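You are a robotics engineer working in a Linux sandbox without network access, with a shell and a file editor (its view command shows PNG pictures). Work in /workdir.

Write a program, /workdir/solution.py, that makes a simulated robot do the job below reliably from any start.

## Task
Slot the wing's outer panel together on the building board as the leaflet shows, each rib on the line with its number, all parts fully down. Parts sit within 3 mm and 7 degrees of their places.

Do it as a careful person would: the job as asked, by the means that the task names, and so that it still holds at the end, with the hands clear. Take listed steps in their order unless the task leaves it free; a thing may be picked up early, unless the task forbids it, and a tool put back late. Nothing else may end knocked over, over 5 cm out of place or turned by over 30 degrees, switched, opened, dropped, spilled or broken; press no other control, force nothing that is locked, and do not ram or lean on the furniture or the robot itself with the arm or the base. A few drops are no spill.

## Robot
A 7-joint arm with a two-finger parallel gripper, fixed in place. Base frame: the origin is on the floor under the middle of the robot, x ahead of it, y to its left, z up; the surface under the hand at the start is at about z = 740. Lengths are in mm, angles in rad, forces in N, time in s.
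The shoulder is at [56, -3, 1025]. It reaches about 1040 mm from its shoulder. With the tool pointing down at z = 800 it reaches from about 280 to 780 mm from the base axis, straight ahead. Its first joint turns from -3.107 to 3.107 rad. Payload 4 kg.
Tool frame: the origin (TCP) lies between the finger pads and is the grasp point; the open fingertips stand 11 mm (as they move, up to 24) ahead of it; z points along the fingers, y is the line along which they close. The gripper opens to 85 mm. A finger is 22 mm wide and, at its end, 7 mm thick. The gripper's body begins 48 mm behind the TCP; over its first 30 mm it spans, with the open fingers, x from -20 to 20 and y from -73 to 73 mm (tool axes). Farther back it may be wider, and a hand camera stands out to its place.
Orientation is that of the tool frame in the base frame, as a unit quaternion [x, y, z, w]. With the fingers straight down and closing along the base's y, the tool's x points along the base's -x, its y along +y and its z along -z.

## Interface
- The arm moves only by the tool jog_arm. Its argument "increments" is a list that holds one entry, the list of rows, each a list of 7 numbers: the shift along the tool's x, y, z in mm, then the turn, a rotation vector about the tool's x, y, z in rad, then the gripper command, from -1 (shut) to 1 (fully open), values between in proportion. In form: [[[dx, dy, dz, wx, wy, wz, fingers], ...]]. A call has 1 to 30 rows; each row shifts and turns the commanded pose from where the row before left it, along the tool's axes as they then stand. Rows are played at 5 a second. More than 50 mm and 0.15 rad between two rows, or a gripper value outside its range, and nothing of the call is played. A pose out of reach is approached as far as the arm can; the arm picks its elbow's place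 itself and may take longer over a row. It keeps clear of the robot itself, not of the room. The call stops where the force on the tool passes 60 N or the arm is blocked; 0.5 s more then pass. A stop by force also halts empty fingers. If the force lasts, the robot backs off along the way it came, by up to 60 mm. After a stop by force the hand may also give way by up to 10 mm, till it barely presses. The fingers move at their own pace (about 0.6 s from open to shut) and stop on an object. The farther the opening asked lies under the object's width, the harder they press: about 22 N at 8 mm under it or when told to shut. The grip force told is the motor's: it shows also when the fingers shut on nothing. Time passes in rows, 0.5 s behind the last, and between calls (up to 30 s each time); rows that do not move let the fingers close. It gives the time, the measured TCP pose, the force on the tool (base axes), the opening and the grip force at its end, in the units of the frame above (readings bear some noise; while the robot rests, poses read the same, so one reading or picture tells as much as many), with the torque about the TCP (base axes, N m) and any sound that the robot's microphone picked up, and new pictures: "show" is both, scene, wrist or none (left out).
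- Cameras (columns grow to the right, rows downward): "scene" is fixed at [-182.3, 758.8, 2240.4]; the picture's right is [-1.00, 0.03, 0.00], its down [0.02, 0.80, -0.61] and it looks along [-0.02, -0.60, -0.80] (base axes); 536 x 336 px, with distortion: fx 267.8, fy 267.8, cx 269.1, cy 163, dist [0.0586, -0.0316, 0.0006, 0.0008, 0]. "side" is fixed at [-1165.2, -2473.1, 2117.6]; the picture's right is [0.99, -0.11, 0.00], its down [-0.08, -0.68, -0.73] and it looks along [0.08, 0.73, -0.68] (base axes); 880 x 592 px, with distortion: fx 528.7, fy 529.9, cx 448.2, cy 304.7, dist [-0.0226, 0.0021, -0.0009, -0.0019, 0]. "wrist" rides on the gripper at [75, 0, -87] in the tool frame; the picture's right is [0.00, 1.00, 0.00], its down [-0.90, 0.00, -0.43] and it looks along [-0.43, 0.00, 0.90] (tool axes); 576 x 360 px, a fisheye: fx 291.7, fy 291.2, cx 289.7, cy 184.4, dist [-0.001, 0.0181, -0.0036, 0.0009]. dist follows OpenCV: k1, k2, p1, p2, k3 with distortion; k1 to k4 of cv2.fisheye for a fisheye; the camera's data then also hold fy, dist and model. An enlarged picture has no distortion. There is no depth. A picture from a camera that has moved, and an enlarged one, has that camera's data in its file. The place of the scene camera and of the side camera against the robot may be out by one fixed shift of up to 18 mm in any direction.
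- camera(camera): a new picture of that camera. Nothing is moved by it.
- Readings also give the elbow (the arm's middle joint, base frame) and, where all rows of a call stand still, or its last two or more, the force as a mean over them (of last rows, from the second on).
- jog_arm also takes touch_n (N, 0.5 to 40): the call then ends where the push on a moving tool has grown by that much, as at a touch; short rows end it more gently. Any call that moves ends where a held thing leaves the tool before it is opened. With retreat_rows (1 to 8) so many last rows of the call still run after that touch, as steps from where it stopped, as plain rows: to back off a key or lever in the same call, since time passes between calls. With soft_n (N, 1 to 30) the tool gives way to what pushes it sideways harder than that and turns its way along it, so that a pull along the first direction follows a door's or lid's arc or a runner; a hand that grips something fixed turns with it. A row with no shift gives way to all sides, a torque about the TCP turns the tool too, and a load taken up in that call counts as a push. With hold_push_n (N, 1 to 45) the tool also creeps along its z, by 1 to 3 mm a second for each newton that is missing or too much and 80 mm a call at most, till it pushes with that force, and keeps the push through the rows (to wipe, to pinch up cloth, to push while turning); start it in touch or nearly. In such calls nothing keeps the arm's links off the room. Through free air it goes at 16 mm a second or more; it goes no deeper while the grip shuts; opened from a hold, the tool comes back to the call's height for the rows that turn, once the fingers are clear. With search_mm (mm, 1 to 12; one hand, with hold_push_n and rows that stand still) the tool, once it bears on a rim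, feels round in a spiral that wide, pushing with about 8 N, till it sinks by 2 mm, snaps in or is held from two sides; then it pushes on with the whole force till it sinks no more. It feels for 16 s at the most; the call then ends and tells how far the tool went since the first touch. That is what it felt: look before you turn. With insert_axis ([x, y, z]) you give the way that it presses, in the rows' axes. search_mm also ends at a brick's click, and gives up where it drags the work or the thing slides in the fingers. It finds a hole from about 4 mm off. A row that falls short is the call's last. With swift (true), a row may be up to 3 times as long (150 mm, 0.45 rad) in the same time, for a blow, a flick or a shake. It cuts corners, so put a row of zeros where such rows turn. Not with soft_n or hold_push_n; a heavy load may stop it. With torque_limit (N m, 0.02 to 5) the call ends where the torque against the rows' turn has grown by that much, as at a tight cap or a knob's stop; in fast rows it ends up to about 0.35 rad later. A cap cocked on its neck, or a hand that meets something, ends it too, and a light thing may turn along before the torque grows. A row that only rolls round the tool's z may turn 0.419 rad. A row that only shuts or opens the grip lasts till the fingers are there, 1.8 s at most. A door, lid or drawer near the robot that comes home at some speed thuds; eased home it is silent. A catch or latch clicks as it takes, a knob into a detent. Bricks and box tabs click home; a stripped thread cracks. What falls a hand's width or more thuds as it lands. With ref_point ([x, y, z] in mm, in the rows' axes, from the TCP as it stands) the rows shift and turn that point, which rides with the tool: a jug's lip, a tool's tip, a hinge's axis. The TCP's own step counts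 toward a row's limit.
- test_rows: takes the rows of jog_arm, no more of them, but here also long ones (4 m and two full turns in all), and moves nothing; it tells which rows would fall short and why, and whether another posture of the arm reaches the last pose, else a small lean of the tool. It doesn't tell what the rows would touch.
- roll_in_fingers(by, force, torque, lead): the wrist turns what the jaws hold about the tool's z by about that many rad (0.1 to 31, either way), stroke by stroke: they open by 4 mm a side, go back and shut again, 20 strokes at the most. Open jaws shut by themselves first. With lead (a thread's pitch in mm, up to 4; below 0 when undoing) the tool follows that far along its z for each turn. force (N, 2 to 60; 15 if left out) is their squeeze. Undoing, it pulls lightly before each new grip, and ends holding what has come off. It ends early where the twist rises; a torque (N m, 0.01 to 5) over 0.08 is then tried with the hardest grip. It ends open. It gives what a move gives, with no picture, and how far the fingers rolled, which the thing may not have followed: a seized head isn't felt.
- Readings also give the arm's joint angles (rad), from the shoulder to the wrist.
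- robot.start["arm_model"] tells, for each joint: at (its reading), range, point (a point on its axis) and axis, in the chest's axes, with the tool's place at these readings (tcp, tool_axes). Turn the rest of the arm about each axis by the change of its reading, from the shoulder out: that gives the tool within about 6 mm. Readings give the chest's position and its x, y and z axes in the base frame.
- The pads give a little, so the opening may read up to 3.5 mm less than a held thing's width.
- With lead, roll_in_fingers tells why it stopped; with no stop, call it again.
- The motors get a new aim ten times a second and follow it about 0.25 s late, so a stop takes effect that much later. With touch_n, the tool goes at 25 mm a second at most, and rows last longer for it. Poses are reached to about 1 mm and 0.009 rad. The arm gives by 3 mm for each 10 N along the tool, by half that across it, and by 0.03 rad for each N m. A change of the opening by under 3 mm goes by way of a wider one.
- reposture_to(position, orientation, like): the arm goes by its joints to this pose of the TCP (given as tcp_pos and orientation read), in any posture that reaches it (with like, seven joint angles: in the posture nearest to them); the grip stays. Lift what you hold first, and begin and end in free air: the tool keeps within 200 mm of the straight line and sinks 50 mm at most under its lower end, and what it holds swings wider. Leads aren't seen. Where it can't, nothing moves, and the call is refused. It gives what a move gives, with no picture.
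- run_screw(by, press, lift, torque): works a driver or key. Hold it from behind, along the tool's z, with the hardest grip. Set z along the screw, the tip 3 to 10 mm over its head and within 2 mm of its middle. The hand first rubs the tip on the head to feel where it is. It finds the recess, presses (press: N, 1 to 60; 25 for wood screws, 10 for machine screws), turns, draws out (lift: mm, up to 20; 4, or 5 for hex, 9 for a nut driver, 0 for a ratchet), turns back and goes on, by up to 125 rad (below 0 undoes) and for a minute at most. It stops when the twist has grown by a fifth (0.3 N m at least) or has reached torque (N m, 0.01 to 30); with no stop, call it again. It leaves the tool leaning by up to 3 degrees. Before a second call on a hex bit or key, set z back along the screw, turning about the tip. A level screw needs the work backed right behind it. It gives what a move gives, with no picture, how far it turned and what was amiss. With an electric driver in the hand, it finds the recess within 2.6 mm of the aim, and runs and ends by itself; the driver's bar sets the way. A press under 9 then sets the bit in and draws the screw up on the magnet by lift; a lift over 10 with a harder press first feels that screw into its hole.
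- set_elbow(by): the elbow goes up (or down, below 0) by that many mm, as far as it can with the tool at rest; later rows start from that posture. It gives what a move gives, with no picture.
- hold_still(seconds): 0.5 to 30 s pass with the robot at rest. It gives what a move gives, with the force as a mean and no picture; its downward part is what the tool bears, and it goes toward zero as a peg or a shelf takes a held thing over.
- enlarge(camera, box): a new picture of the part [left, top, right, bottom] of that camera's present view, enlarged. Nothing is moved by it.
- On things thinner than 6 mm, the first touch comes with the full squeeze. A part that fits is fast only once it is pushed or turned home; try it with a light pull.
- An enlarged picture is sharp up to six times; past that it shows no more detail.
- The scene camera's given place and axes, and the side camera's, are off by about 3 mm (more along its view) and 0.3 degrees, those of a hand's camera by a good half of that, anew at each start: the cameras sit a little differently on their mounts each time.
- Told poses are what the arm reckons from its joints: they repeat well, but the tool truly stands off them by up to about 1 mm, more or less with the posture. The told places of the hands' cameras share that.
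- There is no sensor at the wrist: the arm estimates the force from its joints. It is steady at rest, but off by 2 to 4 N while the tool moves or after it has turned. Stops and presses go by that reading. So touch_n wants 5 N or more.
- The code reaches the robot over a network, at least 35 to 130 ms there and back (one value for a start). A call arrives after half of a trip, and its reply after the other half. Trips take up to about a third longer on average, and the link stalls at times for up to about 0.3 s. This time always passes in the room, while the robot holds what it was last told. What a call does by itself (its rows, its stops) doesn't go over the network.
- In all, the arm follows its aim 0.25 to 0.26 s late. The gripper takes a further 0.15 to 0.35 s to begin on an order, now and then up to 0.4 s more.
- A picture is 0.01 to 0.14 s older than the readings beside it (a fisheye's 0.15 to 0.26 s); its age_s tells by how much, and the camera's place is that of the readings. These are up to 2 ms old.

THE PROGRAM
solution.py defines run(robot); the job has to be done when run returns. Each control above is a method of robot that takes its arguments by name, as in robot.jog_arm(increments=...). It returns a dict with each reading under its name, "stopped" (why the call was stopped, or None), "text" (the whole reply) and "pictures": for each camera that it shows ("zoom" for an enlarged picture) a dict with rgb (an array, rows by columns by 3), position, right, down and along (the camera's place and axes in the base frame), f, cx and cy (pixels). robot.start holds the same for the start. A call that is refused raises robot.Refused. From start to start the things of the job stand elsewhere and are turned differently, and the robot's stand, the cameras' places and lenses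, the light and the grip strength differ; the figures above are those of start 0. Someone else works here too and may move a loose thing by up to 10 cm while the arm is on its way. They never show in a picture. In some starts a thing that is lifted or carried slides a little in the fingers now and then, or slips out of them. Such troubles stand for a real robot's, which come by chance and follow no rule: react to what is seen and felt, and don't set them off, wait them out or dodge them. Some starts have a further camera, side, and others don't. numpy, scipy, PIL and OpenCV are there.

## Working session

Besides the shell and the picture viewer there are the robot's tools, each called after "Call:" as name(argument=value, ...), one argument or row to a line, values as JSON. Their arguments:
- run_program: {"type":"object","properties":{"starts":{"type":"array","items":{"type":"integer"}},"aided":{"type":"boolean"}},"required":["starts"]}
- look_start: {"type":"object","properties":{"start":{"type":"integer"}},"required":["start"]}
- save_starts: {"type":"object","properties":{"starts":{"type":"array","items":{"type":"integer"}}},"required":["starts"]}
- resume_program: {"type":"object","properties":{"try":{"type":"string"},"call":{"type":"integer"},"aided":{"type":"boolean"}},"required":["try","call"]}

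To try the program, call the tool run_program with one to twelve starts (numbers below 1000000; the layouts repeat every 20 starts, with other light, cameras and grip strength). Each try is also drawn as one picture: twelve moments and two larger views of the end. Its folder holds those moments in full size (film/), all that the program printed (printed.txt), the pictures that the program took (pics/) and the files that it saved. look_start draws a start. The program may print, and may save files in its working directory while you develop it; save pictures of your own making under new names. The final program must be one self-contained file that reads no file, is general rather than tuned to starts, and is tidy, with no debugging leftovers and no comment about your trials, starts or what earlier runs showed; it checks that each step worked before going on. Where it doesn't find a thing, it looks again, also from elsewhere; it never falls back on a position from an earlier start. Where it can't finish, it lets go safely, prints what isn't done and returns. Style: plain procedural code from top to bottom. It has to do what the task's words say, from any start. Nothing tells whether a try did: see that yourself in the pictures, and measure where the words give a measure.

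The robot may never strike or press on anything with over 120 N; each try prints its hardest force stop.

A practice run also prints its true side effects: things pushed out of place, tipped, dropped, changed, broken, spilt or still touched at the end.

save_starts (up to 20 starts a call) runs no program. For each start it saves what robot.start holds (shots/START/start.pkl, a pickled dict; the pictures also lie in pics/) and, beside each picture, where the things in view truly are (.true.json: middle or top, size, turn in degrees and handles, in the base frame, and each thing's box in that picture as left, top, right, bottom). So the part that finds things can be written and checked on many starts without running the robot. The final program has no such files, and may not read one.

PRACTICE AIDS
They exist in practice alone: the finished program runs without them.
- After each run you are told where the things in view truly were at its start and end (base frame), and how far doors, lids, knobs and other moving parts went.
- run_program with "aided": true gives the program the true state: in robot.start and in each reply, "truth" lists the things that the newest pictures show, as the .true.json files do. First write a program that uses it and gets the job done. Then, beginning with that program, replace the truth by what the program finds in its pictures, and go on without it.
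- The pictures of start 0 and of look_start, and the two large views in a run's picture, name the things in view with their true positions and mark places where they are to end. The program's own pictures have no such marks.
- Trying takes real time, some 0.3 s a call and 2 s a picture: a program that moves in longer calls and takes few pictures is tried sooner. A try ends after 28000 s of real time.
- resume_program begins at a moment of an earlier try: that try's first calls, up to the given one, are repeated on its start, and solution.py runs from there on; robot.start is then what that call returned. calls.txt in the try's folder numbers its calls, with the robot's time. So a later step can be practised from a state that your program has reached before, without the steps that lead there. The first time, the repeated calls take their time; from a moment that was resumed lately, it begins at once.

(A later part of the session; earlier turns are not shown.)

```bash
cd /workdir && cat src/a_geom.py src/b_kit.py
```

```text
"""Dry fit of the wing's outer panel on its building board.

Every part has a small solid model. Poses come from fitting the models' edges to pictures
of the hand camera; seating is felt from the arm's height and then checked by sight.
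Lengths are in mm and poses are 4 x 4 matrices. In the board's frame, which the parts share,
x runs from the root to the tip, y from the main spar to the trailing edge, and z up.
"""
import contextlib
import itertools
import time

import cv2
import numpy as np
from numpy.linalg import inv, norm
from scipy.optimize import least_squares, linear_sum_assignment
from scipy.spatial.transform import Rotation


# ---------------------------------------------------------------- poses

def frame(shift=(0, 0, 0), turn=(0, 0, 0)):
    pose = np.eye(4)
    pose[:3, :3] = Rotation.from_rotvec(turn).as_matrix()
    pose[:3, 3] = shift
    return pose


def twist(pose):
    """The shift and the rotation vector of a pose, as six numbers."""
    return np.r_[pose[:3, 3], Rotation.from_matrix(pose[:3, :3]).as_rotvec()]


def moved(pose, points):
    return np.asarray(points) @ pose[:3, :3].T + pose[:3, 3]


def raised(pose, height):
    return frame((0, 0, height)) @ pose


def turn_about(point, turn):
    return frame(point, turn) @ frame(-np.asarray(point, float))


def unit(vectors):
    return vectors / np.maximum(norm(vectors, axis=-1, keepdims=True), 1e-9)


def wrapped(angle):
    return (angle + np.pi) % (2 * np.pi) - np.pi


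def heading(vector):
    return np.arctan2(vector[1], vector[0])


# ---------------------------------------------------------------- solid models

CELL = 0.2  # grid on which a plate's outline is drawn


def within(solid, flat):
    """Which points of a plate's plane lie inside its outline."""
    cells = np.rint((flat - solid["corner"]) / CELL).astype(int)
    rows, columns = solid["mask"].shape
    return solid["mask"][cells[..., 1].clip(0, rows - 1), cells[..., 0].clip(0, columns - 1)] > 0


def spread(start, end, spacing, least=2):
    count = max(least, int(norm(end - start) / spacing))
    return start + (end - start) * ((np.arange(count) + 1) / (count + 1))[:, None]


def plate(outline, axis, low, high, hole=None, pose=np.eye(4), spacing=4):
    """An outline in two axes, drawn out along the third from low to high.

    Its edge samples hold a point, a direction and the normals of the two faces that meet
    there; its skin samples hold a point and a normal.
    """
    loops = [np.array(loop, float) for loop in (outline, hole) if loop is not None]
    corner = loops[0].min(0) - 1
    mask = np.zeros(np.rint((loops[0].max(0) + 1 - corner) / CELL).astype(int)[::-1], np.uint8)
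    cv2.fillPoly(mask, [np.rint((loop - corner) / CELL).astype(np.int32) for loop in loops], 1)
    axes = pose @ np.eye(4)[:, [a for a in range(3) if a != axis] + [axis, 3]]
    solid = {"mask": mask, "corner": corner, "axes": axes,
             "box": np.array([[*loops[0].min(0), low], [*loops[0].max(0), high]])}
    out = np.array([0, 0, 1.0])
    edges, skin = [], []
    for loop, sense in zip(loops, (1, -1)):
        ring = np.c_[loop, np.zeros(len(loop))]
        ways = unit(np.roll(ring, -1, 0) - ring)
        normals = np.cross(ways, out) * sense * np.sign(cv2.contourArea(loop.astype(np.float32), True))
        for i, (start, end) in enumerate(zip(ring, np.roll(ring, -1, 0))):
            for point in spread(start, end, spacing, 1 + (norm(end - start) > 2.5)):
                edges.append((point + low * out, ways[i], normals[i], -out))
                edges.append((point + high * out, ways[i], normals[i], out))
                skin += [(p, normals[i]) for p in spread(point + low * out, point + high * out, spacing, 1)]
            edges += [(p, out, normals[i - 1], normals[i])
                      for p in spread(start + low * out, start + high * out, spacing)]
    grid = np.array(list(itertools.product(*(spread(*solid["box"][:, [a]], spacing)[:, 0] for a in (0, 1)))))
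    inner = np.all([within(solid, grid + step) for step in ((1, 0), (-1, 0), (0, 1), (0, -1))], 0)
    for flat in grid[inner]:
        skin += [(np.r_[flat, low], -out), (np.r_[flat, high], out)]
    solid["edges"] = carried_samples(axes, np.array(edges))
    solid["skin"] = carried_samples(axes, np.array(skin))
    solid["corners"] = moved(axes, [[*flat, level] for flat in loops[0] for level in (low, high)])
    return solid


def carried_samples(pose, samples):
    result = samples @ pose[:3, :3].T
    result[:, 0] += pose[:3, 3]
    return result


def body(*solids):
    model = {key: np.concatenate([solid[key] for solid in solids]) for key in ("edges", "skin", "corners")}
    model["solids"] = solids
    model["middle"] = (model["corners"].min(0) + model["corners"].max(0)) / 2
    model["size"] = np.ptp(model["corners"], axis=0)
    model["balance"] = model["skin"][:, 0, 0].mean()
    return model


def group(members):
    """One model made of several (model, pose) members."""
    return body(*({**solid, "axes": pose @ solid["axes"], "corners": moved(pose, solid["corners"]),
                   "edges": carried_samples(pose, solid["edges"]), "skin": carried_samples(pose, solid["skin"])}
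                  for model, pose in members for solid in model["solids"]))


def oblong(left, right, low, high):
    return [(left, low), (right, low), (right, high), (left, high)]


def slot(middle, width, mouth, floor, lead=1.5):
    """The corners of a slot with a bevelled mouth, from left to right."""
    throat = mouth + np.sign(floor - mouth) * 1.3 * lead
    side = [(width / 2 + lead, mouth), (width / 2, throat), (width / 2, floor)]
    return [(middle - u, v) for u, v in side] + [(middle + u, v) for u, v in side[::-1]]


def hidden(points, eye, obstacles):
    """Which points are screened from the eye by any of the (model, pose) obstacles."""
    result = np.zeros(len(points), bool)
    for model, pose in obstacles:
        for solid in model["solids"]:
            back = inv(pose @ solid["axes"])
            starts = moved(back, points)
            ways = moved(back, eye) - starts + 1e-9
            crossings = (solid["box"][:, None] - starts) / ways
            first, last = crossings.min(0).max(1).clip(0, 1), crossings.max(0).min(1).clip(0, 1)
            hit = np.flatnonzero((first < last) & ~result)
            steps = first[hit, None] + (last - first)[hit, None] * np.linspace(0, 1, 16) ** 1.5
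            result[hit] = within(solid, starts[hit, None, :2] + steps[..., None] * ways[hit, None, :2]).any(1)
    return result


# ---------------------------------------------------------------- the kit

TABLE = 740.0
RIB_LINES = -180 + 40.0 * np.arange(10)
REAR = 62.0
LEADING = frame((0, -42.12, 0), (0, 0, 0.0347))
TRAILING = frame((0, 118.53, 0), (0, 0, -0.0898))
# A rack's frame is at the height at which its parts stand. Its blocks are given by their sides and tops.
RACK_HEIGHTS = {"strips": 12, "ribs": 6, "brace": 4, "tray": 14, "servo": 0}
RACK_BLOCKS = {"strips": [(-114, 114, 42, 82, -7), (-126, -114, -6, 130, 5), (114, 126, -6, 130, 5)],
               "ribs": [(-30, 90, -134, 134, 0), (-28, -20, -134, 134, 8), (78, 86, -134, 134, 8)],
               "brace": [(-40, 40, -13, 13, 0), (-27, -19, -12, 12, 8), (19, 27, -12, 12, 8)],
               "tray": [(-40, 40, -17, 17, -10), (-19, -15, -13, 13, 0), (15, 19, -13, 13, 0)]}
SPINE = (0, 65, -7)  # a clear, flat place on the strips' rack
LEAFLET = 235  # from this far behind the main spar on, the leaflet hides the table
# A paint is a hue and its spread in degrees, and the saturation at which it fully counts.
WOOD, BROWN, RED = (37, 10, 0.22), (19, 10, 0.28), (2, 11, 0.5)
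GREEN, ORANGE, BLUE = (130, 25, 0.17), (23, 11, 0.6), (226, 16, 0.34)


def spar(height):
    slots = [corner for x in RIB_LINES for corner in slot(x, 3.8, height, height / 2)]
    return body(plate([(-196, 0), (-196, height), *slots, (196, height), (196, 0)], 1, -2, 2))


def strip(section, length):
    return body(plate(section, 0, -length / 2, length / 2))


def rib(number):
    nose, tail = -44.09 + 1.39 * number, 126.2 - 3.6 * number
    top = [(nose, 13), (0.68 * nose, 22), (0.32 * nose, 27.3), (-3.9, 28.4), (-3.4, 27.7), (-3.4, 23),
           (3.4, 23), (3.4, 27.7), (4.4, 29), *(slot(14, 3.8, 29, 19, 1) if number <= 3 else []), (20, 29)]
    top += [(21.6, 27.5), (21.6, 20.5), (50.4, 20.5), (50.4, 24)] if number in (6, 7) else [(40, 26)]
    top += [(58.2, 22.4), (59.1, 21.2), (59.1, 16.5), (64.9, 16.5), (64.9, 20.9), (tail, 9.5)]
    bottom = [(nose, 0), *slot(0, 4.8, 0, 9), *slot(REAR, 4.8, 0, 6), (tail, 0)]
    hole = [(36 + 13.6 * np.cos(a), 11 + 5.5 * np.sin(a)) for a in np.arange(12) * np.pi / 6]
    return body(plate(top + bottom[::-1], 1, -1.5, 1.5, hole))


def brace():
    slots = [corner for x in (-40, 0, 40) for corner in slot(x, 3.8, 0, 6)]
    return body(plate([(-52, 16), (-52, 0), *slots, (52, 0), (52, 16)], 1, -1.5, 1.5))


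def tray():
    half = np.array([(18.1, -19), (18.1, -14), (26, -14), (26, 14), (18.1, 14), (18.1, 19)])
    return body(plate([*half, *-half], 2, 0, 3, oblong(-11.8, 11.8, -6.3, 6.3)))


def servo():
    ring = np.array([(np.cos(a), np.sin(a)) for a in np.arange(12) * np.pi / 6])
    return body(plate(oblong(-11.5, 11.5, -6, 6), 2, 1, 26), plate(oblong(-16, 16, -6, 6), 2, 16, 18),
                plate(5.6 * ring + (5.5, 0), 2, 26, 28.5), plate(2.35 * ring + (5.5, 0), 2, 28.5, 31))


def building_board():
    """The board's red blocks, with its printed lines as ink samples and the slab that bears them."""
    blocks = []
    for line, apart, height, end, stop in ((frame(), 5.78, 8, 200.1, 28), (frame((0, REAR, 0)), 5.78, 5, 200.1, 21),
                                           (LEADING, 8.91, 4, 200.7, 7), (TRAILING, 14.9, 3, 201.4, 7)):
        places = [((x / line[0, 0], side * apart, 0), 0, height) for x in (-80, 120) for side in (-1, 1)]
        places += [((side * end, 0, 0), np.pi / 2, stop) for side in (-1, 1)]
        for place, yaw, tall in places:
            pose = line @ frame(place, (0, 0, yaw))
            blocks += [plate(oblong(-6, 6, -3.5, 3.5), 2, 0, tall, pose=pose),
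                       plate(oblong(-4, 4, -1.5, 1.5), 2, tall + 3.8, tall + 4, pose=pose)]
    lines = [((0.993 * x + side, -28, 0), (0.993 * x + side, 88, 0)) for x in RIB_LINES for side in (-1.87, 1.87)]
    lines += [((-192, y, 0), (192, y, 0)) for y in (-1.43, 2.52, 59.72, 63.91)]
    ink = [(point, unit(end - start), (0, 0, 1), (0, 0, 0)) for start, end in np.array(lines)
           for point in spread(start, end, 4)]
    return {**body(*blocks), "ink": np.array(ink), "slab": body(plate(oblong(-218, 218, -64, 152), 2, -15, 0))}


def rack_shape(rack):
    return body(*(plate(oblong(*sides), 2, -RACK_HEIGHTS[rack], top) for *sides, top in RACK_BLOCKS[rack]))


def hand_shape(gap):
    """The gripper in the tool's frame, a little oversize, as far as it blocks the camera's view."""
    inner, tip = gap / 2 - 0.3, finger_reach(gap) + 0.5
    finger = np.array([(inner, tip), (inner + 8, tip), (inner + 16, tip - 10), (inner + 16, tip - 40), (inner, tip - 40)])
    links = np.array([(inner + 1, tip - 42), (inner + 24, tip - 38), (70, -62), (70, -90), (4, -90), (4, -60)])
    return body(*(plate(outline * (side, 1), 0, -half, half, spacing=200)
                  for outline, half in ((finger, 12.5), (links, 20)) for side in (-1, 1)),
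                plate(oblong(-45, 45, -90, -50), 0, -22, 22, spacing=200))


def finger_reach(gap):
    """How far the fingertips stand ahead of the TCP at this opening."""
    return np.interp(gap, (0, 13, 28, 43, 64, 85), (24.3, 24.7, 24.1, 22.5, 18.3, 11.3))


def kit():
    """The parts of each of the leaflet's steps.

    A part's x runs along it and the fingers close along its y. home is its pose on the board, and
    entry the height over that from which it can meet something. grip is its thickness, and the
    x and z on it that the fingertips go to. store names the rack that it comes in, and bay its place
    there; stand will be its pose there. rack tells where it is now: in its store, on the "board", or,
    while it is loose, None. snags are the places where the fingers have failed to take it.
    """
    def part(name, model, paint, home, entry, grip, store, bay=0):
        return {"name": name, "model": model, "paint": paint, "home": home, "entry": entry,
                "grip": grip, "store": store, "rack": store, "bay": bay, "pose": None, "snags": []}

    nose = [(-4, 0), (5, 0), (5, 13), (0.7, 12), (-3, 9), (-5, 5)]
    wedge = [(-11, 0), (11, 0), (11, 3.3), (-11, 9.5)]
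    top, cap = strip(oblong(-3, 3, 0, 6), 392), strip(oblong(-2.5, 2.5, 0, 4.5), 392)
    return [[part("main spar", spar(18), WOOD, frame(), 35, (4, 0, 3), "strips", 0),
             part("rear spar", spar(12), WOOD, frame((0, REAR, 0)), 28, (4, 0, 2.5), "strips", 69)],
            [part("leading edge", strip(nose, 391), WOOD, LEADING, 14, (10, 0, 1), "strips", 45),
             part("trailing edge", strip(wedge, 391), WOOD, TRAILING, 14, (22, 0, -1), "strips", 97)],
            [part(f"rib {k + 1}", rib(k + 1), WOOD, frame((x, -0.4, 0), (0, 0, np.pi / 2)), 21, (3, 25, 8), "ribs")
             for k, x in enumerate(RIB_LINES)],
            [part("brace", brace(), GREEN, frame((-140, 13.8, 13)), 19, (3, -20, 7), "brace")],
            [part("servo tray", tray(), ORANGE, frame((40, 35.6, 20.5)), 10, (38, 0, -4), "tray")],
            [part("servo", servo(), BLUE, frame((40, 35.8, 7.5)), 18, (12, 0, 17.5), "servo")],
            [part("top spar", top, BLUE, frame((0, 0, 23)), 12, (6, 0, -2), "strips", 124),
             part("thin spar cap", cap, BROWN, frame((0, REAR - 0.2, 16.5)), 12, (5, 0, -2), "strips", 22)]]
```

```bash
cd /workdir && cat src/c_see.py src/d_search.py
```

```text
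# ---------------------------------------------------------------- seeing

MOUNT = frame((75, 0, -87.1), (0, -0.4445, 0)) @ frame(turn=(0, 0, np.pi / 2))  # the hand camera on the tool


def camera_pose(picture):
    axes = np.column_stack([picture[key] for key in ("right", "down", "along")])
    return frame(picture["position"], Rotation.from_matrix(axes).as_rotvec())


def white_of(pictures):
    """The camera's colour cast, from the brighter and paler part of its pictures."""
    pixels = np.concatenate([picture["rgb"][::4, ::4].reshape(-1, 3) for picture in pictures]) + 1.0
    pixels = pixels[(pixels.max(1) < 252) & (pixels.min(1) > 0.7 * pixels.max(1))]
    pixels = pixels[pixels.sum(1) >= np.percentile(pixels.sum(1), 60)]
    return np.median(pixels / pixels.mean(1, keepdims=True), axis=0)


def make_view(picture, eye, white, screens):
    """A picture with its camera, its maps of edges, ink lines and colours, and what blocks it."""
    rgb = cv2.GaussianBlur((picture["rgb"] / white).astype(np.float32), (0, 0), 0.8)
    level = cv2.GaussianBlur(rgb.mean(2), (0, 0), 8) + 30
    dx, dy = (cv2.Sobel(rgb, -1, *order, scale=1 / 8) / level[..., None] for order in ((1, 0), (0, 1)))
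    xx, xy, yy = (dx * dx).mean(2), (dx * dy).mean(2), (dy * dy).mean(2)
    faint = max(0.008 ** 2, 5 * np.median(xx + yy))
    red = cv2.GaussianBlur(rgb[..., 0], (0, 0), max(0.7, picture["f"] / 600))
    ink = np.dstack([cv2.Sobel(red, -1, *order) / level for order in ((2, 0), (1, 1), (0, 2))])
    return {"eye": eye, "f": picture["f"], "centre": np.array([picture["cx"], picture["cy"]]),
            "size": np.array(rgb.shape[1::-1]), "screens": screens,
            "edges": np.dstack([xx, xy, yy]) / faint,
            "ink": ink / max(0.015, 5 * np.median(abs(ink))),
            "grain": np.dstack([xx - yy, 2 * xy]) / (xx + yy + 4 * faint)[..., None],
            "hsv": cv2.cvtColor(rgb + 8, cv2.COLOR_RGB2HSV)}


def likeness(view, paint):
    hue, spread_of_hue, saturation = paint
    off = ((view["hsv"][..., 0] - hue + 180) % 360 - 180) / spread_of_hue
    return np.exp(-0.5 * off ** 2) * (2 * view["hsv"][..., 1] / saturation - 1).clip(0, 1)


def to_pixels(view, points):
    """Pixels of points that are given in the camera's frame."""
    return view["centre"] + view["f"] * points[..., :2] / np.maximum(points[..., 2:], 1)


def values_at(image, pixels, method=cv2.INTER_LINEAR):
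    return cv2.remap(image, pixels.astype(np.float32), None, method)


def in_sight(samples, pose, view, obstacles):
    """Those edge or ink samples of a model that should show in the view."""
    placed = carried_samples(pose, samples)
    eye = view["eye"][:3, 3]
    facing = np.einsum("ijk,ik->ij", placed[:, 2:], unit(eye - placed[:, 0]))
    sharp = (samples[:, 2] * samples[:, 3]).sum(1) < 0.7
    pixels = to_pixels(view, moved(inv(view["eye"]), placed[:, 0]))
    shown = (facing.max(1) > 0.05) & (sharp | (facing.min(1) < 0)) & ((pixels > 4) & (pixels < view["size"] - 5)).all(1)
    clear = placed[shown, 0] + 0.4 * unit(placed[shown, 2] + placed[shown, 3])
    return samples[shown][~hidden(clear, eye, [*obstacles, *view["screens"]])]


def lines_near(samples, pose, view, kind, painted, freedom, pivot):
    """The clearest lines of the picture that run alongside each sample, as far off as the freedom allows.

    Gives rows that tell how a twist about the pivot shifts each sample, the lines' offsets,
    both in multiples of the measuring noise, and how clear each line is, from 0 to 1.
    An edge counts for little unless the thing's paint shows just inside it.
    """
    to_camera = inv(view["eye"]) @ pose
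    points = samples[:, 0]
    rays = points - inv(to_camera)[:3, 3]
    across = unit(np.cross(rays, samples[:, 1]))
    rows = np.c_[across, np.cross(points - pivot, across)]
    noise = np.hypot(0.12, 0.4 * norm(rays, axis=1, keepdims=True) / view["f"])
    steps = (2.5 * norm(rows * freedom, axis=1, keepdims=True).clip(0, 4) + 4 * noise) * np.linspace(-1, 1, 121)
    pixels = to_pixels(view, moved(to_camera, points[:, None] + steps[..., None] * across[:, None]))
    tensors = values_at(view[kind], pixels, cv2.INTER_CUBIC)
    nx, ny = unit(across @ to_camera[:2, :3].T).T
    strength = np.einsum("ijk,ik->ij", tensors, np.c_[nx * nx, 2 * nx * ny, ny * ny])
    peaks = (strength == cv2.dilate(strength, np.ones((1, 7)))) & (strength > 0.7 * (tensors[..., 0] + tensors[..., 2]))
    peaks[:, [0, -1]] = False
    clarity = peaks * (1 - 1 / np.sqrt(strength.clip(1)))
    if kind == "edges":
        inward = -np.sign(((samples[:, 2] + samples[:, 3]) * across).sum(1, keepdims=True)) * np.c_[nx, ny]
        clarity *= (3 * values_at(painted, pixels + 2.5 * inward[:, None])).clip(0.3, 1)
    best = np.argsort(-clarity, axis=1)[:, :6]
    return rows / noise, np.take_along_axis(steps / noise, best, 1), np.take_along_axis(clarity, best, 1)


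def best_twist(rows, offsets, clarity, trials, freedom, so_far):
    """Draws each trial twist to the lines nearest to it. Gives the best, and the share of samples on a line."""
    prior = np.diag((1 + len(rows) / 100) / np.square(freedom))
    telling = ((rows @ inv(rows.T @ rows + prior)) * rows).sum(1)
    telling = (telling / telling.mean()).clip(0.5, 4)
    for scale in (4, 3, 2, 2, 1.5, 1.2, 1.2):
        misses = offsets - (trials @ rows.T)[..., None]
        pulls = clarity / (1 + (misses / scale) ** 2)
        miss, pull = np.take_along_axis(misses, pulls.argmax(2)[..., None], 2)[..., 0], pulls.max(2)
        weighted = rows.T * (telling * pull / (1 + (miss / scale) ** 2))[:, None]
        drive = weighted @ miss[..., None] - ((so_far + trials) @ prior)[..., None]
        trials = trials + np.linalg.solve(weighted @ rows + prior, drive)[..., 0]
    best = np.argmax(pull @ telling - 0.7 * (so_far + trials) ** 2 @ prior.diagonal())
    return trials[best], float(np.average((abs(miss[best]) < 2) & (pull[best] > 0), weights=telling))


def fit(thing, pose, views, obstacles, freedom, pivot=None):
    """Refines a pose on the edges in the views. Gives it with the share of the edges that agree.

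    freedom is the pose's uncertainty along and about the model's axes through the pivot.
    """
    model, paints = thing["model"], [likeness(view, thing["paint"]) for view in views]
    pivot = model["middle"] if pivot is None else pivot
    start, change = pose, np.zeros(6)
    for count, width in ((150, 1.0), (20, 0.2), (1, 0.0)):
        found = []
        for (view, painted), kind in itertools.product(zip(views, paints), sorted({"edges", "ink"} & set(model))):
            samples = in_sight(model[kind], pose, view, [(model, pose), *obstacles])
            if len(samples) > 5:
                found.append(lines_near(samples, pose, view, kind, painted, width * np.array(freedom), pivot))
        if not found:
            return start, 0.0
        trials = np.random.default_rng(0).normal(size=(count, 6)) * freedom * np.linspace(0, 1.5 * width, count)[:, None]
        step, agreement = best_twist(*map(np.concatenate, zip(*found)), trials, freedom, change)
        change += step
        pose = start @ frame(change[:3]) @ turn_about(pivot, change[3:])
    return pose, agreement


def best_fit(thing, poses, *how):
    """The best of the fits from several poses, of which the first is the likeliest."""
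    fits = [fit(thing, pose, *how) for pose in poses]
    best = max(fits, key=lambda result: result[1])
    return best if best[1] > fits[0][1] + 0.05 else fits[0]


def thinned(samples, count):
    return samples[np.random.default_rng(0).permutation(len(samples))[:count]]


def top_marks(model, pose, count):
    """What a model shows from above, about its middle: points on it, points just off it, and weighted edges."""
    skin, edges, up, itself = model["skin"], model["edges"], pose[2, :3], [(model, np.eye(4))]
    skin = thinned(skin[skin[:, 1] @ up > 0.5], 3 * count)
    on = skin[~hidden(skin[:, 0] + 0.5 * skin[:, 1], 1e4 * up, itself), 0][:count]
    edges = edges[((edges[:, 2:] @ up).max(1) > 0.5) & ((edges[:, 2:] @ up).min(1) < 0.5)]
    edges = edges[~hidden(edges[:, 0] + 0.5 * (edges[:, 2] + edges[:, 3]), 1e4 * up, itself)]
    lengthwise = abs(edges[:, 1, 0]) > 0.5
    kinds = [thinned(edges[lengthwise], count), thinned(edges[~lengthwise], count // 2)]
    weights = np.concatenate([np.full(len(kind), share / len(kind)) for kind, share in zip(kinds, (0.6, 0.4))])
    edges = np.concatenate(kinds)
    off = edges[:, 0] + 3 * unit(np.cross(up, np.cross(edges[:, 2] + edges[:, 3], up)))
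    off = thinned(off[~hidden(off - 30 * up, 1e4 * up, itself)], count // 2)
    return {"points": np.concatenate([on, off, edges[:, 0], edges[:, 0] + edges[:, 1]]) - model["middle"],
            "cuts": np.cumsum([len(on), len(off), len(edges)]), "weights": weights}


def uncovered(view, obstacles):
    """1 for the pixels that are clear of the obstacles and of a border round them, else 0."""
    free = np.ones(view["size"][::-1], np.float32)
    for model, pose in obstacles:
        for solid in model["solids"]:
            corners = moved(inv(view["eye"]) @ pose, solid["corners"])
            hull = cv2.convexHull(to_pixels(view, corners).clip(-2e4, 2e4).round().astype(np.int32))
            border = int(3 * view["f"] / max(150, corners[:, 2].mean())) + 1
            cv2.polylines(cv2.fillConvexPoly(free, hull, 0), [hull], True, 0, border)
    return free


def clue_map(view, paint, others):
    """Channels: how much of the paint shows, the edges' grain (two), and what is in sight off the other things."""
    seen = uncovered(view, [*others, *view["screens"]])
    return np.dstack([likeness(view, paint), view["grain"], seen]) * seen[..., None]


def painted_spots(view, clues, height):
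    """Where a paint shows, taken to be at this height. The parts that are drawn on the leaflet are left out."""
    rows, columns = np.nonzero(clues[..., 0] > 0.5)
    rays = np.c_[(np.c_[columns, rows] - view["centre"]) / view["f"], np.ones(len(rows))] @ view["eye"][:3, :3].T
    spots, board = view["eye"][:3, 3] + rays * (height - view["eye"][2, 3]) / rays[:, 2:], view["board"]["pose"]
    return spots if board is None else spots[moved(inv(board), spots)[:, 1] < LEAFLET]


def place_of(model, pose):
    """A pose as the search handles it: the x, y and z of the model's middle, then yaw, pitch and roll."""
    return np.r_[moved(pose, model["middle"]), Rotation.from_matrix(pose[:3, :3]).as_euler("ZYX")]


def pose_at(model, place):
    return frame(place[:3], Rotation.from_euler("ZYX", place[3:]).as_rotvec()) @ frame(-model["middle"])


def ratings(marks, places, views, maps):
    """How well the marks suit the views at each of the places."""
    on, off, edges = marks["cuts"]
    result = []
    for batch in np.array_split(places, len(places) // 4000 + 1):
        turns = Rotation.from_euler("ZYX", batch[:, 3:]).as_matrix()
        world = (marks["points"] @ turns.swapaxes(1, 2) + batch[:, None, :3]).astype(np.float32)
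        paint, grain, seen = 0, 0, 0
        for view, clues in zip(views, maps):
            pixels = to_pixels(view, moved(inv(view["eye"]).astype(np.float32), world))
            found = values_at(clues, pixels[:, :edges])
            ax, ay = np.moveaxis(pixels[:, edges:] - pixels[:, off:edges], -1, 0)
            across = (ay * ay - ax * ax) * found[:, off:, 1] - 2 * ax * ay * found[:, off:, 2]
            paint, grain, seen = paint + found[..., 0], grain + across / (ax * ax + ay * ay + 1e-9), seen + found[..., 3]
        paint, grain, seen = paint / seen.clip(1), grain / seen[:, off:].clip(1), seen.clip(0, 1)
        colour = paint[:, :on].mean(1) - 0.4 * paint[:, on:off].mean(1)
        shown = 0.3 + 0.7 * seen.mean(1)
        result.append(colour.clip(0) / shown * (0.3 + grain @ marks["weights"] / shown))
    return np.concatenate(result)


def leaders(places, scores, apart, count):
    """The best places that are not too like one another."""
    order = np.argsort(-scores)
    return order[np.sort(np.unique(np.rint(places[order] / apart), axis=0, return_index=True)[1])[:count]]


def search(thing, pose, views, others=(), shift=950, turn=np.pi, loose=False):
    """Slides and turns a thing to where the views show it best. Gives the pose and its rating.

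    With a wide shift it is tried wherever its paint shows. Only a loose thing may also rise and tilt.
    """
    model, random = thing["model"], np.random.default_rng(0)
    start, marks, finer = place_of(model, pose), top_marks(model, pose, 24), top_marks(model, pose, 80)
    length, girth = norm(model["size"]), norm(model["size"][1:])
    scale = np.array([1, 1, 1, 3 / length, 3 / length, 2 / girth])
    span = np.array([shift, shift, 18 * loose, turn, min(0.3, 25 / length) * loose, 0.5 * loose])
    places = start + span * random.uniform(-1, 1, (40000 if shift > 50 else 12000 if loose else 3000, 6))
    clues = [clue_map(view, thing["paint"], others) for view in views]
    if shift > 50:
        spots = np.concatenate([painted_spots(view, clue, start[2]) for view, clue in zip(views, clues)])
        spots = spots[norm(spots - start[:3], axis=1) < shift]
        if len(spots) == 0:
            return pose, 0.0
        on = random.choice(marks["points"][:marks["cuts"][0]], len(places))
        places[:, :2] = (random.choice(spots, len(places)) - Rotation.from_euler("ZYX", places[:, 3:]).apply(on))[:, :2]
    for step in (3, 3, 2, 2, 1, 1, 0.5, 0.3) if shift > 10 else (1, 0.5, 0.3, 0.2):
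        maps = [cv2.GaussianBlur(clue, (0, 0), 0.1 + 0.5 * step * view["f"] / (view["eye"][2, 3] - start[2]))
                for view, clue in zip(views, clues)]
        places = places.clip(start - 1.7 * span, start + 1.7 * span)
        if loose:
            ups = Rotation.from_euler("ZYX", places[:, 3:]).as_matrix()[:, 2]
            places[:, 2] = places[:, 2].clip(TABLE - 1 + (ups @ (model["middle"] - model["corners"]).T).max(1))
        scores = ratings(marks, places, views, maps)
        places, marks = places[leaders(places, scores, 4 * step * scale, 40 if step > 0.5 else 12)], finer
        best, slides = places[0], np.arange(-min(shift, 90), min(shift, 90), step)
        jumps = random.standard_t(1.5, (40, *places.shape)).clip(-15, 15) * scale * step / (2 + loose)
        ways = [(np.cos(yaw), np.sin(yaw), 0, 0, 0, 0) for yaw in (best[3], best[3] + np.pi / 2)]
        places = np.concatenate([places, *(places + jumps), *(best + np.outer(slides, way) for way in ways)])
    return pose_at(model, best), float(scores.max())
```

```bash
cd /workdir && cat src/e_arm.py src/f_find.py
```

```text
# ---------------------------------------------------------------- moving

SHOULDER = np.array([60.0, 0.0, 1025.0])
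WRIST = (0, 0, -309.5)  # in the tool's frame
UPPER_ARM, FOREARM = 420.8, 314.3
STRETCH = (258, 724)  # least and most distance from the shoulder to the wrist
LEAST_BEND = 0.35  # a straighter wrist may flip over


def upright(position, yaw, pitch=0.0):
    """The tool pointing down, with its camera side towards yaw; pitch swings the fingers that way."""
    return frame(position, (0, 0, yaw)) @ frame(turn=(np.pi, 0, 0)) @ frame(turn=(0, pitch, 0))


def to_polar(pose):
    offset, yaw = pose[:3, 3] - SHOULDER, heading(pose[:3, 0])
    lean = twist(inv(upright(offset, yaw)) @ pose)[3:]
    return np.r_[norm(offset[:2]), heading(offset), offset[2], wrapped(yaw - heading(offset)), lean]


def from_polar(radius, azimuth, height, yaw, *lean):
    position = SHOULDER + (radius * np.cos(azimuth), radius * np.sin(azimuth), height)
    return upright(position, azimuth + yaw) @ frame(turn=lean)


def overreach(pose):
    """By how much a pose of the tool puts the wrist too far from the shoulder, or (below 0) too near."""
    arm = moved(pose, WRIST) - SHOULDER
    stretch = np.clip(norm(arm), *STRETCH)
    slope = np.arccos((stretch ** 2 + FOREARM ** 2 - UPPER_ARM ** 2) / (2 * stretch * FOREARM)) - np.arcsin(unit(arm)[2])
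    bend = np.arccos(pose[:2, 2] @ unit(arm[:2])) - slope
    return norm(arm) - stretch + 200 * min(0, bend - LEAST_BEND)


def lean_to_reach(pose, pivot):
    """The least turn about the pivot that brings a pose of the tool within the arm's reach."""
    axis = unit(np.cross(pose[:3, 3] - SHOULDER, (0, 0, 1))) * np.sign(overreach(pose))
    for angle in np.arange(0, 0.7, 0.005):
        if overreach(turn_about(pivot, angle * axis) @ pose) == 0:
            break
    return turn_about(pivot, angle * axis)


def reachable(pose):
    return lean_to_reach(pose, pose[:3, 3]) @ pose


def take_reading(cell, reading):
    cell["reading"] = reading
    cell["tool"] = frame(reading["tcp_pos"], Rotation.from_quat(reading["orientation"]).as_rotvec())


def track_aim(cell):
    """Corrects the pose that the arm is believed to aim at, by recursive least squares on the readings.

    Rows are relative, so a small error in that pose's orientation would grow with the distance gone.
    Gives False if the reading is too far off to be such an error.
    """
    rows, noise = np.eye(6), np.diag(np.repeat((0.5, 0.004), 3) ** 2)
    rows[:3, 3:] = np.cross(np.eye(3), cell["aim"][:3, 3]).T
    error = np.r_[(cell["tool"] - cell["aim"])[:3, 3], twist(cell["tool"] @ inv(cell["aim"]))[3:]]
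    cell["evidence"] = 0.9 * cell["evidence"] + rows.T @ inv(noise) @ rows
    step = np.linalg.solve(cell["evidence"], rows.T @ inv(noise) @ error)
    cell["aim"] = frame(step[:3], step[3:]) @ cell["aim"]
    return error @ inv(noise) @ (error - rows @ step) < 50


def reset_aim(cell):
    cell["aim"], cell["evidence"] = cell["tool"], np.zeros((6, 6))
    track_aim(cell)


def play(cell, poses, gap=None, rest=0, **options):
    """Takes the tool through the poses, one a row, with the fingers set to this gap. True if it got there."""
    cell["gap"] = cell["gap"] if gap is None else gap
    poses = [cell["aim"], *poses]
    poses += poses[-1:] * rest
    rows = [[*twist(inv(a) @ b).tolist(), min(1.0, cell["gap"] / 42.5 - 1)] for a, b in zip(poses, poses[1:])]
    for first in range(0, len(rows), 30):
        take_reading(cell, cell["robot"].jog_arm(increments=[rows[first:first + 30]], **options))
        if cell["reading"]["stopped"]:
            break
    cell["aim"] = poses[-1]
    arrived = not cell["reading"]["stopped"] and norm((cell["tool"] - cell["aim"])[:3, 3]) < 10
    if arrived and norm((poses[-1] - poses[0])[:3, 3]) > 15:
        arrived = track_aim(cell)
    if not arrived:
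        note("SHORT", tw(inv(cell["aim"]) @ cell["tool"]))
        reset_aim(cell)
    return arrived


def move(cell, *targets, pace=40, **options):
    """Goes through the targets in arcs round the robot, at pace mm a row."""
    poses = []
    for start, end in itertools.pairwise(map(to_polar, [cell["aim"], *targets])):
        change = end - start
        length = norm(change[:3] * (1, max(start[0], end[0]), 1))
        count = int(max(length / pace, (abs(change[1] + change[3]) + norm(change[4:])) / 0.14)) + 1
        poses += [from_polar(*place) for place in np.linspace(start, end, count + 1)[1:]]
    return play(cell, poses, **options)


def go_high(cell, target, gap=None):
    """Goes to the target without passing lower than a safe height on the way."""
    safe = TABLE + 105
    ends = [reachable(raised(pose, safe - pose[2, 3])) for pose in (cell["aim"], target) if pose[2, 3] < safe]
    return move(cell, *ends, target, gap=gap, rest=1)


def tidy_posture(cell, limit=0.8):
    """Brings the elbow back over the line from the shoulder to the hand, if it has wandered off."""
    joints, azimuth = cell["reading"]["joint angles"], float(to_polar(cell["aim"])[1])
    if abs(joints[2]) < limit and joints[5] > 0:
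        return
    pose = from_polar(480, azimuth, TABLE + 220 - SHOULDER[2], 0, 0, 0, 0)
    go_high(cell, pose)
    with contextlib.suppress(cell["robot"].Refused):
        take_reading(cell, cell["robot"].reposture_to(
            position=pose[:3, 3].tolist(), orientation=Rotation.from_matrix(pose[:3, :3]).as_quat().tolist(),
            like=[azimuth, 0.48, 0, 1.52, 0, 1.14, 0]))
        reset_aim(cell)


# ---------------------------------------------------------------- looking

def photograph(cell, points=None, margin=12):
    """An enlarged picture from the hand camera that holds the points, or the widest useful one."""
    lens = cell["robot"].start["pictures"]["wrist"]
    size, centre = np.array(lens["rgb"].shape[1::-1]), np.array([lens["cx"], lens["cy"]])
    low, high = centre - 200, centre + 200
    if points is not None:
        rays = moved(inv(cell["tool"] @ MOUNT), points)
        pixels = centre + lens["f"] * unit(rays[:, :2]) * np.arccos(unit(rays)[:, 2:])
        low, high = pixels.min(0) - margin, pixels.max(0) + margin
    low = low.clip((centre - 220).clip(0), size - 60)
    box = np.r_[low, high.clip(low + 60, np.minimum(centre + 220, size))]
    time.sleep(0.6)  # a picture is older than its readings, so the arm must have been at rest a while
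    return cell["robot"].enlarge(camera="wrist", box=box.astype(int).tolist())["pictures"]["zoom"]


def view_of(cell, picture):
    tool = camera_pose(picture) @ inv(MOUNT)
    hand = (hand_shape(cell["reading"]["finger_gap"]), tool)
    view = make_view(picture, tool @ MOUNT @ cell["lens error"], cell["white"], [hand])
    return {**view, "tool": tool, "board": cell["board"]}


def vantage(point, yaw, distance, pitch=0.0, aside=0.0):
    """A pose of the tool from which the camera sees the point just over the fingers."""
    pose = upright((0, 0, 0), yaw, pitch)
    pose[:3, 3] = point - moved(pose @ MOUNT, distance * unit(np.array([aside, -0.12, 1])))
    return lean_to_reach(pose, point) @ pose


def outward(axis, point):
    """The heading of an axis through the point, taken the way round that leads away from the robot."""
    return heading(axis if axis[:2] @ (point - SHOULDER)[:2] > 0 else -axis)


def inspect(cell, model, pose, pitch, aside, margin):
    """Goes where the whole of a thing shows from close by, and takes a view of it."""
    middle, length = moved(pose, model["middle"]), model["size"][0]
    yaw = outward(np.cross(pose[:3, 0], (0, 0, 1)) if length > 250 else pose[:3, 0], middle)
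    if pitch > 0.5 and norm((middle - SHOULDER)[:2]) < 370:  # too near the robot to be seen from its side
        pitch = -0.4
    go_high(cell, vantage(middle, yaw, min(225, 125 + 0.4 * length) + margin, pitch, aside), gap=0)
    return view_of(cell, photograph(cell, moved(pose, model["corners"]), margin))


def overview(cell, model, pose, margin, pitch=0.35):
    """A view of a thing from high above, with the fingers out of the way."""
    middle = moved(pose, model["middle"])
    go_high(cell, vantage(middle, heading(middle - SHOULDER), 400, pitch), gap=85)
    return view_of(cell, photograph(cell, moved(pose, model["corners"]), margin))


# ---------------------------------------------------------------- finding things

# Freedoms of a fit: along and about a model's x, y and z.
ON_ITS_BASE = (3, 3, 0.7, 0.0005, 0.0005, 0.03)
IN_ITS_RACK = (1.5, 1, 0.5, 0.01, 0.002, 0.02)
SET_DOWN = (1.5, 1, 2, 0.02, 0.02, 0.01)
FALLEN = (1.5, 1, 1.5, 0.1, 0.02, 0.01)
IN_THE_HAND = (2.5, 0.3, 1, 0.01, 0.01, 0.005)
UNCALIBRATED = (2, 2, 3, 0.01, 0.01, 0.01)
CALIBRATED = (0.5, 0.5, 0.3, 0.001, 0.001, 0.002)
FANS = ((440, 0.0), (360, 0.3), (500, -0.3))  # radius and turn of each survey of the table


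def things(cell):
    return [cell["board"], *cell["parts"]]


def shapes(cell, but=()):
    """The models and poses of all things whose places are known."""
    return [(thing["model"], thing["pose"]) for thing in things(cell)
            if thing["pose"] is not None and not thing.get("lost") and not any(thing is other for other in but)]


def contents(cell, rack):
    return [thing for thing in things(cell) if thing["rack"] == rack]


def unfitted(parts):
    return [part for part in parts if part["rack"] != "board"]


def survey(cell, radius, turn):
    """Views from above in a fan over the table."""
    azimuths = np.radians([-35, 0, 35, 70]) + turn
    pictures = []
    for azimuth in azimuths[::-1] if to_polar(cell["aim"])[1] > azimuths.mean() else azimuths:
        go_high(cell, from_polar(radius, azimuth, TABLE + 370 - SHOULDER[2], 0, 0, 0.4, 0), gap=85)
        pictures.append(photograph(cell))
    cell.setdefault("white", white_of(pictures))
    return [view_of(cell, picture) for picture in pictures]


def find_board(cell, views):
    """Finds the board's exact pose, and how the camera sits on the hand, from views all round it."""
    board, pairs = cell["board"], []
    guess, rating = search(board, frame((0, 0, TABLE + 14)), views)
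    note("board", rating)
    if rating < 0.1:
        return
    for x, yaw, pitch, distance in ((-60, 1.5, 0, 170), (-70, 0, 0, 170), (20, 0, 0.5, 220),
                                    (110, 0, 0, 170), (100, -1.5, 0, 170), (20, -1.5, 0.5, 200)):
        go_high(cell, vantage(moved(guess, (x, 20, 0)), heading(guess[:3, 1]) + yaw, distance, pitch))
        view = view_of(cell, photograph(cell))
        pose, _ = search(board, guess, [view], shift=6, turn=0.02)
        built = [(part["model"], pose @ part["home"]) for part in contents(cell, "board")[1:]]
        pose, agreement = fit(board, pose, [view], built, UNCALIBRATED)
        if agreement > 0.4:
            pairs.append((view["eye"], inv(view["eye"]) @ pose))
    if len(pairs) < 4:
        return

    def mismatch(values):
        error, pose = frame(values[:3], values[3:6]), guess @ frame(values[6:9], values[9:])
        gaps = [twist(inv(pose) @ eye @ error @ seen) / (0.3, 0.3, 0.4, 0.0015, 0.0015, 0.001) for eye, seen in pairs]
        return np.r_[np.ravel(gaps), values[:6] / (1.5, 1.5, 2.5, 0.003, 0.003, 0.003), pose[2, :2] / 0.001]

    values = least_squares(mismatch, np.zeros(12), loss="soft_l1", x_scale="jac").x
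    note("lens", len(pairs), values * np.tile([1, 1, 1, 1e3, 1e3, 1e3], 2), abs(mismatch(values)).max())
    cell["lens error"] = cell["lens error"] @ frame(values[:3], values[3:6])
    for thing in contents(cell, "board"):
        thing["pose"] = guess @ frame(values[6:9], values[9:]) @ thing["home"]


def locate(cell, thing, pose, views, others, **limits):
    """Finds a thing in the views, then makes sure of it from right above. Gives its pose and that view."""
    model, ruled_out = thing["model"], []
    for _ in range(3):
        guess, rating = search(thing, pose, views, [*others, *ruled_out], **limits)
        if rating < 0.1:
            break
        for pitch in (0.35, 0.7):  # from right above, glare may wash the paint out
            view = overview(cell, model, guess, 35, pitch)
            found, rating = search(thing, pose, [view], others, **limits)
            found, agreement = fit(thing, found, [view], [], ON_ITS_BASE)
            note("locate", thing.get("name"), twist(found), rating, agreement)
            if rating > 0.25 and agreement > 0.35:
                return found, view
        ruled_out.append((model, guess))
    return None, None


def find_ribs(cell, views):
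    """Finds the rack of ribs and tells them apart by their lengths."""
    ribs = contents(cell, "ribs")
    bays = [frame((0, 28 * (k - 4.5), 0)) for k in range(-1, 11)]
    rack = {"model": group((ribs[7]["model"], bay) for bay in bays[1:-1]), "paint": WOOD}
    pose, view = locate(cell, rack, frame((0, 0, TABLE + RACK_HEIGHTS["ribs"])), views, shapes(cell))
    if pose is None:
        return
    clues = cv2.GaussianBlur(clue_map(view, WOOD, []), (0, 0), 1.0)
    options = []
    for turned in (pose, pose @ turn_about(rack["model"]["middle"], (0, 0, np.pi))):
        slides = np.arange(-24, 24, 0.6)
        shifts = np.array([[*turned[:2, :2] @ (slide, bay[1, 3] + side), 0, 0, 0, 0]
                           for slide in slides for bay in bays for side in (-0.6, 0, 0.6)])
        table = np.array([ratings(top_marks(model, turned, 200), place_of(model, turned) + shifts, [view], [clues])
                          for model in (part["model"] for part in ribs)])
        for slide, scores in zip(slides, table.reshape(10, len(slides), len(bays), 3).max(3).swapaxes(0, 1)):
            pairing = linear_sum_assignment(scores, maximize=True)
            options.append((scores[pairing].mean(), turned @ frame((slide, 0, 0)), pairing[1]))
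    _, pose, order = max(options, key=lambda option: option[0])
    for part, k in zip(ribs, order):
        part["pose"] = part["stand"] = pose @ bays[k]
    cell["racks"]["ribs"] = np.mean([part["stand"] for part in ribs], axis=0)


def find_rack(cell, rack, views):
    parts = contents(cell, rack)
    paint = parts[0]["paint"]
    model = group((part["model"], frame((0, part["bay"], 0))) for part in parts if part["paint"] == paint)
    pose, _ = locate(cell, {"model": model, "paint": paint}, frame((0, 0, TABLE + RACK_HEIGHTS[rack])), views, shapes(cell))
    if pose is not None:
        cell["racks"][rack] = pose
        for part in parts:
            part["pose"] = part["stand"] = pose @ frame((0, part["bay"], 0))


def take_stock(cell):
    """Finds the board and all the parts, surveying the table anew while any is missing."""
    for fan in FANS:
        views = survey(cell, *fan)
        if cell["board"]["pose"] is None:
            find_board(cell, views)
        for rack in RACK_HEIGHTS:
            if cell["board"]["pose"] is None or contents(cell, rack)[0]["pose"] is not None:
                continue
            if rack == "ribs":
                find_ribs(cell, views)
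            else:
                find_rack(cell, rack, views)
        if all(part["pose"] is not None for part in cell["parts"]):
            return True
    return False


def shift_rack(cell, rack, change):
    """Keeps up with a rack that has moved: the parts in it, and the places where others stood in it."""
    cell["racks"][rack] = change @ cell["racks"][rack]
    for part in cell["parts"]:
        if part["store"] == rack:
            part["stand"] = change @ part["stand"]
        if part["rack"] == rack:
            part["pose"] = part["stand"]


def follow(cell, part, views):
    """Finds again a part's rack that has been moved with all that is in it."""
    mates, back = contents(cell, part["rack"]), inv(part["pose"])
    model = group((mate["model"], back @ mate["pose"]) for mate in mates if mate["paint"] == part["paint"])
    pose, _ = locate(cell, {"model": model, "paint": part["paint"]}, part["pose"], views, shapes(cell, mates),
                     shift=300, turn=1.2 if len(mates) > 1 else np.pi)
    if pose is not None:
        shift_rack(cell, part["rack"], pose @ back)
    return pose is not None


def lies_at(model, pose, expected, slack=2.8):
    return norm(moved(pose, model["corners"]) - moved(expected, model["corners"]), axis=1).max() < slack


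def lookalikes(cell, part):
    return shapes(cell, [thing for thing in things(cell) if thing is part or thing["paint"] != part["paint"]])


def slender(model):
    return model["size"][2] > 2 * model["size"][1]


def examine(cell, part):
    """Looks closely at where a part should be and, if it is clearly there, takes its exact pose."""
    model, expected = part["model"], part["pose"]
    angles = [(0.1, 0), (0.8, 0)] if model["size"][0] > 250 else [(0.1, 0.3 * (model["size"][0] > 100))]
    views = [inspect(cell, model, expected, pitch, aside, 25) for pitch, aside in angles[:1 if part["rack"] else 2]]
    nearby, rating = search(part, expected, views, lookalikes(cell, part), shift=6, turn=0.03)
    pose, agreement = best_fit(part, [expected, nearby], views, shapes(cell, [part]),
                               IN_ITS_RACK if part["rack"] else SET_DOWN)
    note("see" if part["rack"] else "check", part["name"], tw(inv(expected) @ pose), rating, agreement, cell["reading"]["time"])
    slack = {None: 2.8, "ribs": 8}.get(part["rack"], 30)  # a rib that is farther off may be its neighbour
    may_roll = not part["rack"] and not slender(model) and model["size"][2] > 7  # and then still looks much the same
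    if rating < 0.3 or agreement < (0.72 if may_roll else 0.52) or not lies_at(model, pose, expected, slack):
        return False
    if part["rack"]:
        drift = moved(pose, model["middle"]) - moved(expected, model["middle"])
        shift_rack(cell, part["rack"], frame(drift * (1, 1, 0)))
        part["stand"] = pose
    part["pose"] = pose
    return True


def resting_rolls(model):
    """The sides on which a thing may come to lie. The plain, low ones look alike on all of theirs."""
    return (0, np.pi / 2, -np.pi / 2, np.pi) if model["size"][2] > 7 else (0,)


def teetering(model, pose):
    """The angle by which a thing is off lying on one of its faces."""
    return np.arccos(min(1, (-model["skin"][:, 1] @ pose[2, :3]).max()))


def likely_poses(cell, part, guess, views):
    """Poses near the guess that suit the views. A long strip may roll over as it falls, but won't swap its ends."""
    model, others = part["model"], lookalikes(cell, part)
    (x, y, _, yaw, _, _), length = place_of(model, guess), model["size"][0]
    yaws = yaw + np.arange(0, 6, np.pi if length > 60 else np.pi / 2)
    tilts = [(0, roll) for roll in resting_rolls(model)]
    if length > 250:
        yaws = yaws[np.cos(yaws - heading(part["pose"][:3, 0])) >= 0]
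    if length < 40:
        tilts += itertools.product((-1.2, -0.6, 0.6, 1.2), (0, np.pi))
    found = [search(part, part["pose"], views, others, shift=1, turn=0)]
    found += [search(part, pose_at(model, (x, y, TABLE + 22, yaw, *tilt)), views, others, shift=max(20, length / 8),
                     turn=max(0.25, 20 / length), loose=True) for yaw in yaws for tilt in tilts]
    note("study", part["name"], np.array([rating for _, rating in found]) * 100)
    found.sort(key=lambda result: -result[1])
    return [pose for pose, rating in found[:14] if rating > max(0.3, 0.7 * found[0][1])]


def settle(part, poses, views, obstacles):
    """The best fit of a fallen part from any of the poses. A doubtful one is tried again from poses round about it."""
    model, random = part["model"], np.random.default_rng(0)
    crest, swerve = model["corners"][model["corners"][:, 2].argmax()] * (0, 0, 1), 5 / model["size"][0]
    best, most = (part["pose"], 0), 0
    for count in range(len(poses) + 30 if poses else 0):
        if count < len(poses):
            pose = poses[count]
        elif 0.25 < most < (0.64 if slender(model) else 0.82):
            jolt = random.normal(size=6) * (14, 3, 4, 0.3, swerve, 0) * random.integers(2, size=6)
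            pose = best[0] @ frame(jolt[:3]) @ turn_about(crest, jolt[3:])
            pose = search(part, pose, views, shift=5, turn=0.02)[0]
        else:
            break
        pose, agreement = fit(part, fit(part, pose, views, obstacles, FALLEN)[0], views, obstacles, FALLEN)
        if agreement - 0.25 * teetering(model, pose) > most:
            best, most = (pose, agreement), agreement - 0.25 * teetering(model, pose)
    return best


def study(cell, part, guess):
    """Finds how a part lies near the guess, whichever side is up, from three close views.

    What lies there may turn out to be another rib, which is then noted as lying there.
    """
    model = part["model"]
    angles = ((0, 0.2), (0.4, -0.2), (0.8, 0)) if model["size"][0] > 250 else ((0, 0.3), (0, -0.3), (0.6, 0))
    views = [inspect(cell, model, guess, pitch, aside, 50) for pitch, aside in angles]
    pose, agreement = settle(part, likely_poses(cell, part, guess, views), views, shapes(cell, [part]))
    owner = part
    for other in unfitted(cell["parts"]):
        if other["store"] == part["store"] == "ribs" and other is not part and agreement > 0.45:
            claim = fit(other, pose, views, shapes(cell, [part, other]), FALLEN)
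            if claim[1] > agreement + 0.03:
                owner, (pose, agreement) = other, claim
    note("studied", place_of(model, pose) * (1, 1, 1, 57.3, 57.3, 57.3), agreement, cell["reading"]["time"])
    note(*["claimed", owner["name"]] if owner is not part else [])
    if agreement > 0.56:
        owner.update(pose=pose, rack=None, lost=False)
    return agreement > 0.56 and owner is part


def hunt(cell, part, views, distance):
    """Looks for a part that has got loose, up to about this distance from where it was."""
    model, ruled_out = part["model"], []
    x, y = place_of(model, part["pose"])[:2]
    for _ in range(2):
        others = [*shapes(cell, [part]), *ruled_out]
        found = [search(part, pose_at(model, (x, y, TABLE + 22, 0, 0, roll)), views, others, distance, loose=True)
                 for roll in resting_rolls(model)[:3]]
        guess, rating = max(found, key=lambda result: result[1])
        note("hunt", part["name"], place_of(model, guess) * (1, 1, 1, 57.3, 57.3, 57.3), rating)
        if rating < 0.15:
            break
        if study(cell, part, guess):
            return True
        ruled_out.append((model, guess))
    return False


def find(cell, part):
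    """Makes sure of where a part is, looking ever more widely if it isn't where it was left."""
    if examine(cell, part) or not part["rack"] and study(cell, part, part["pose"]):
        return True
    trouble(cell, part, "not there")
    for fan, distance in ((None, 150), (FANS[0], 200), (FANS[1], 900)):
        views = survey(cell, *fan) if fan else [overview(cell, part["model"], part["pose"], 130)]
        if part["rack"] and follow(cell, part, views) and examine(cell, part) or hunt(cell, part, views, distance):
            return True
    return False
```

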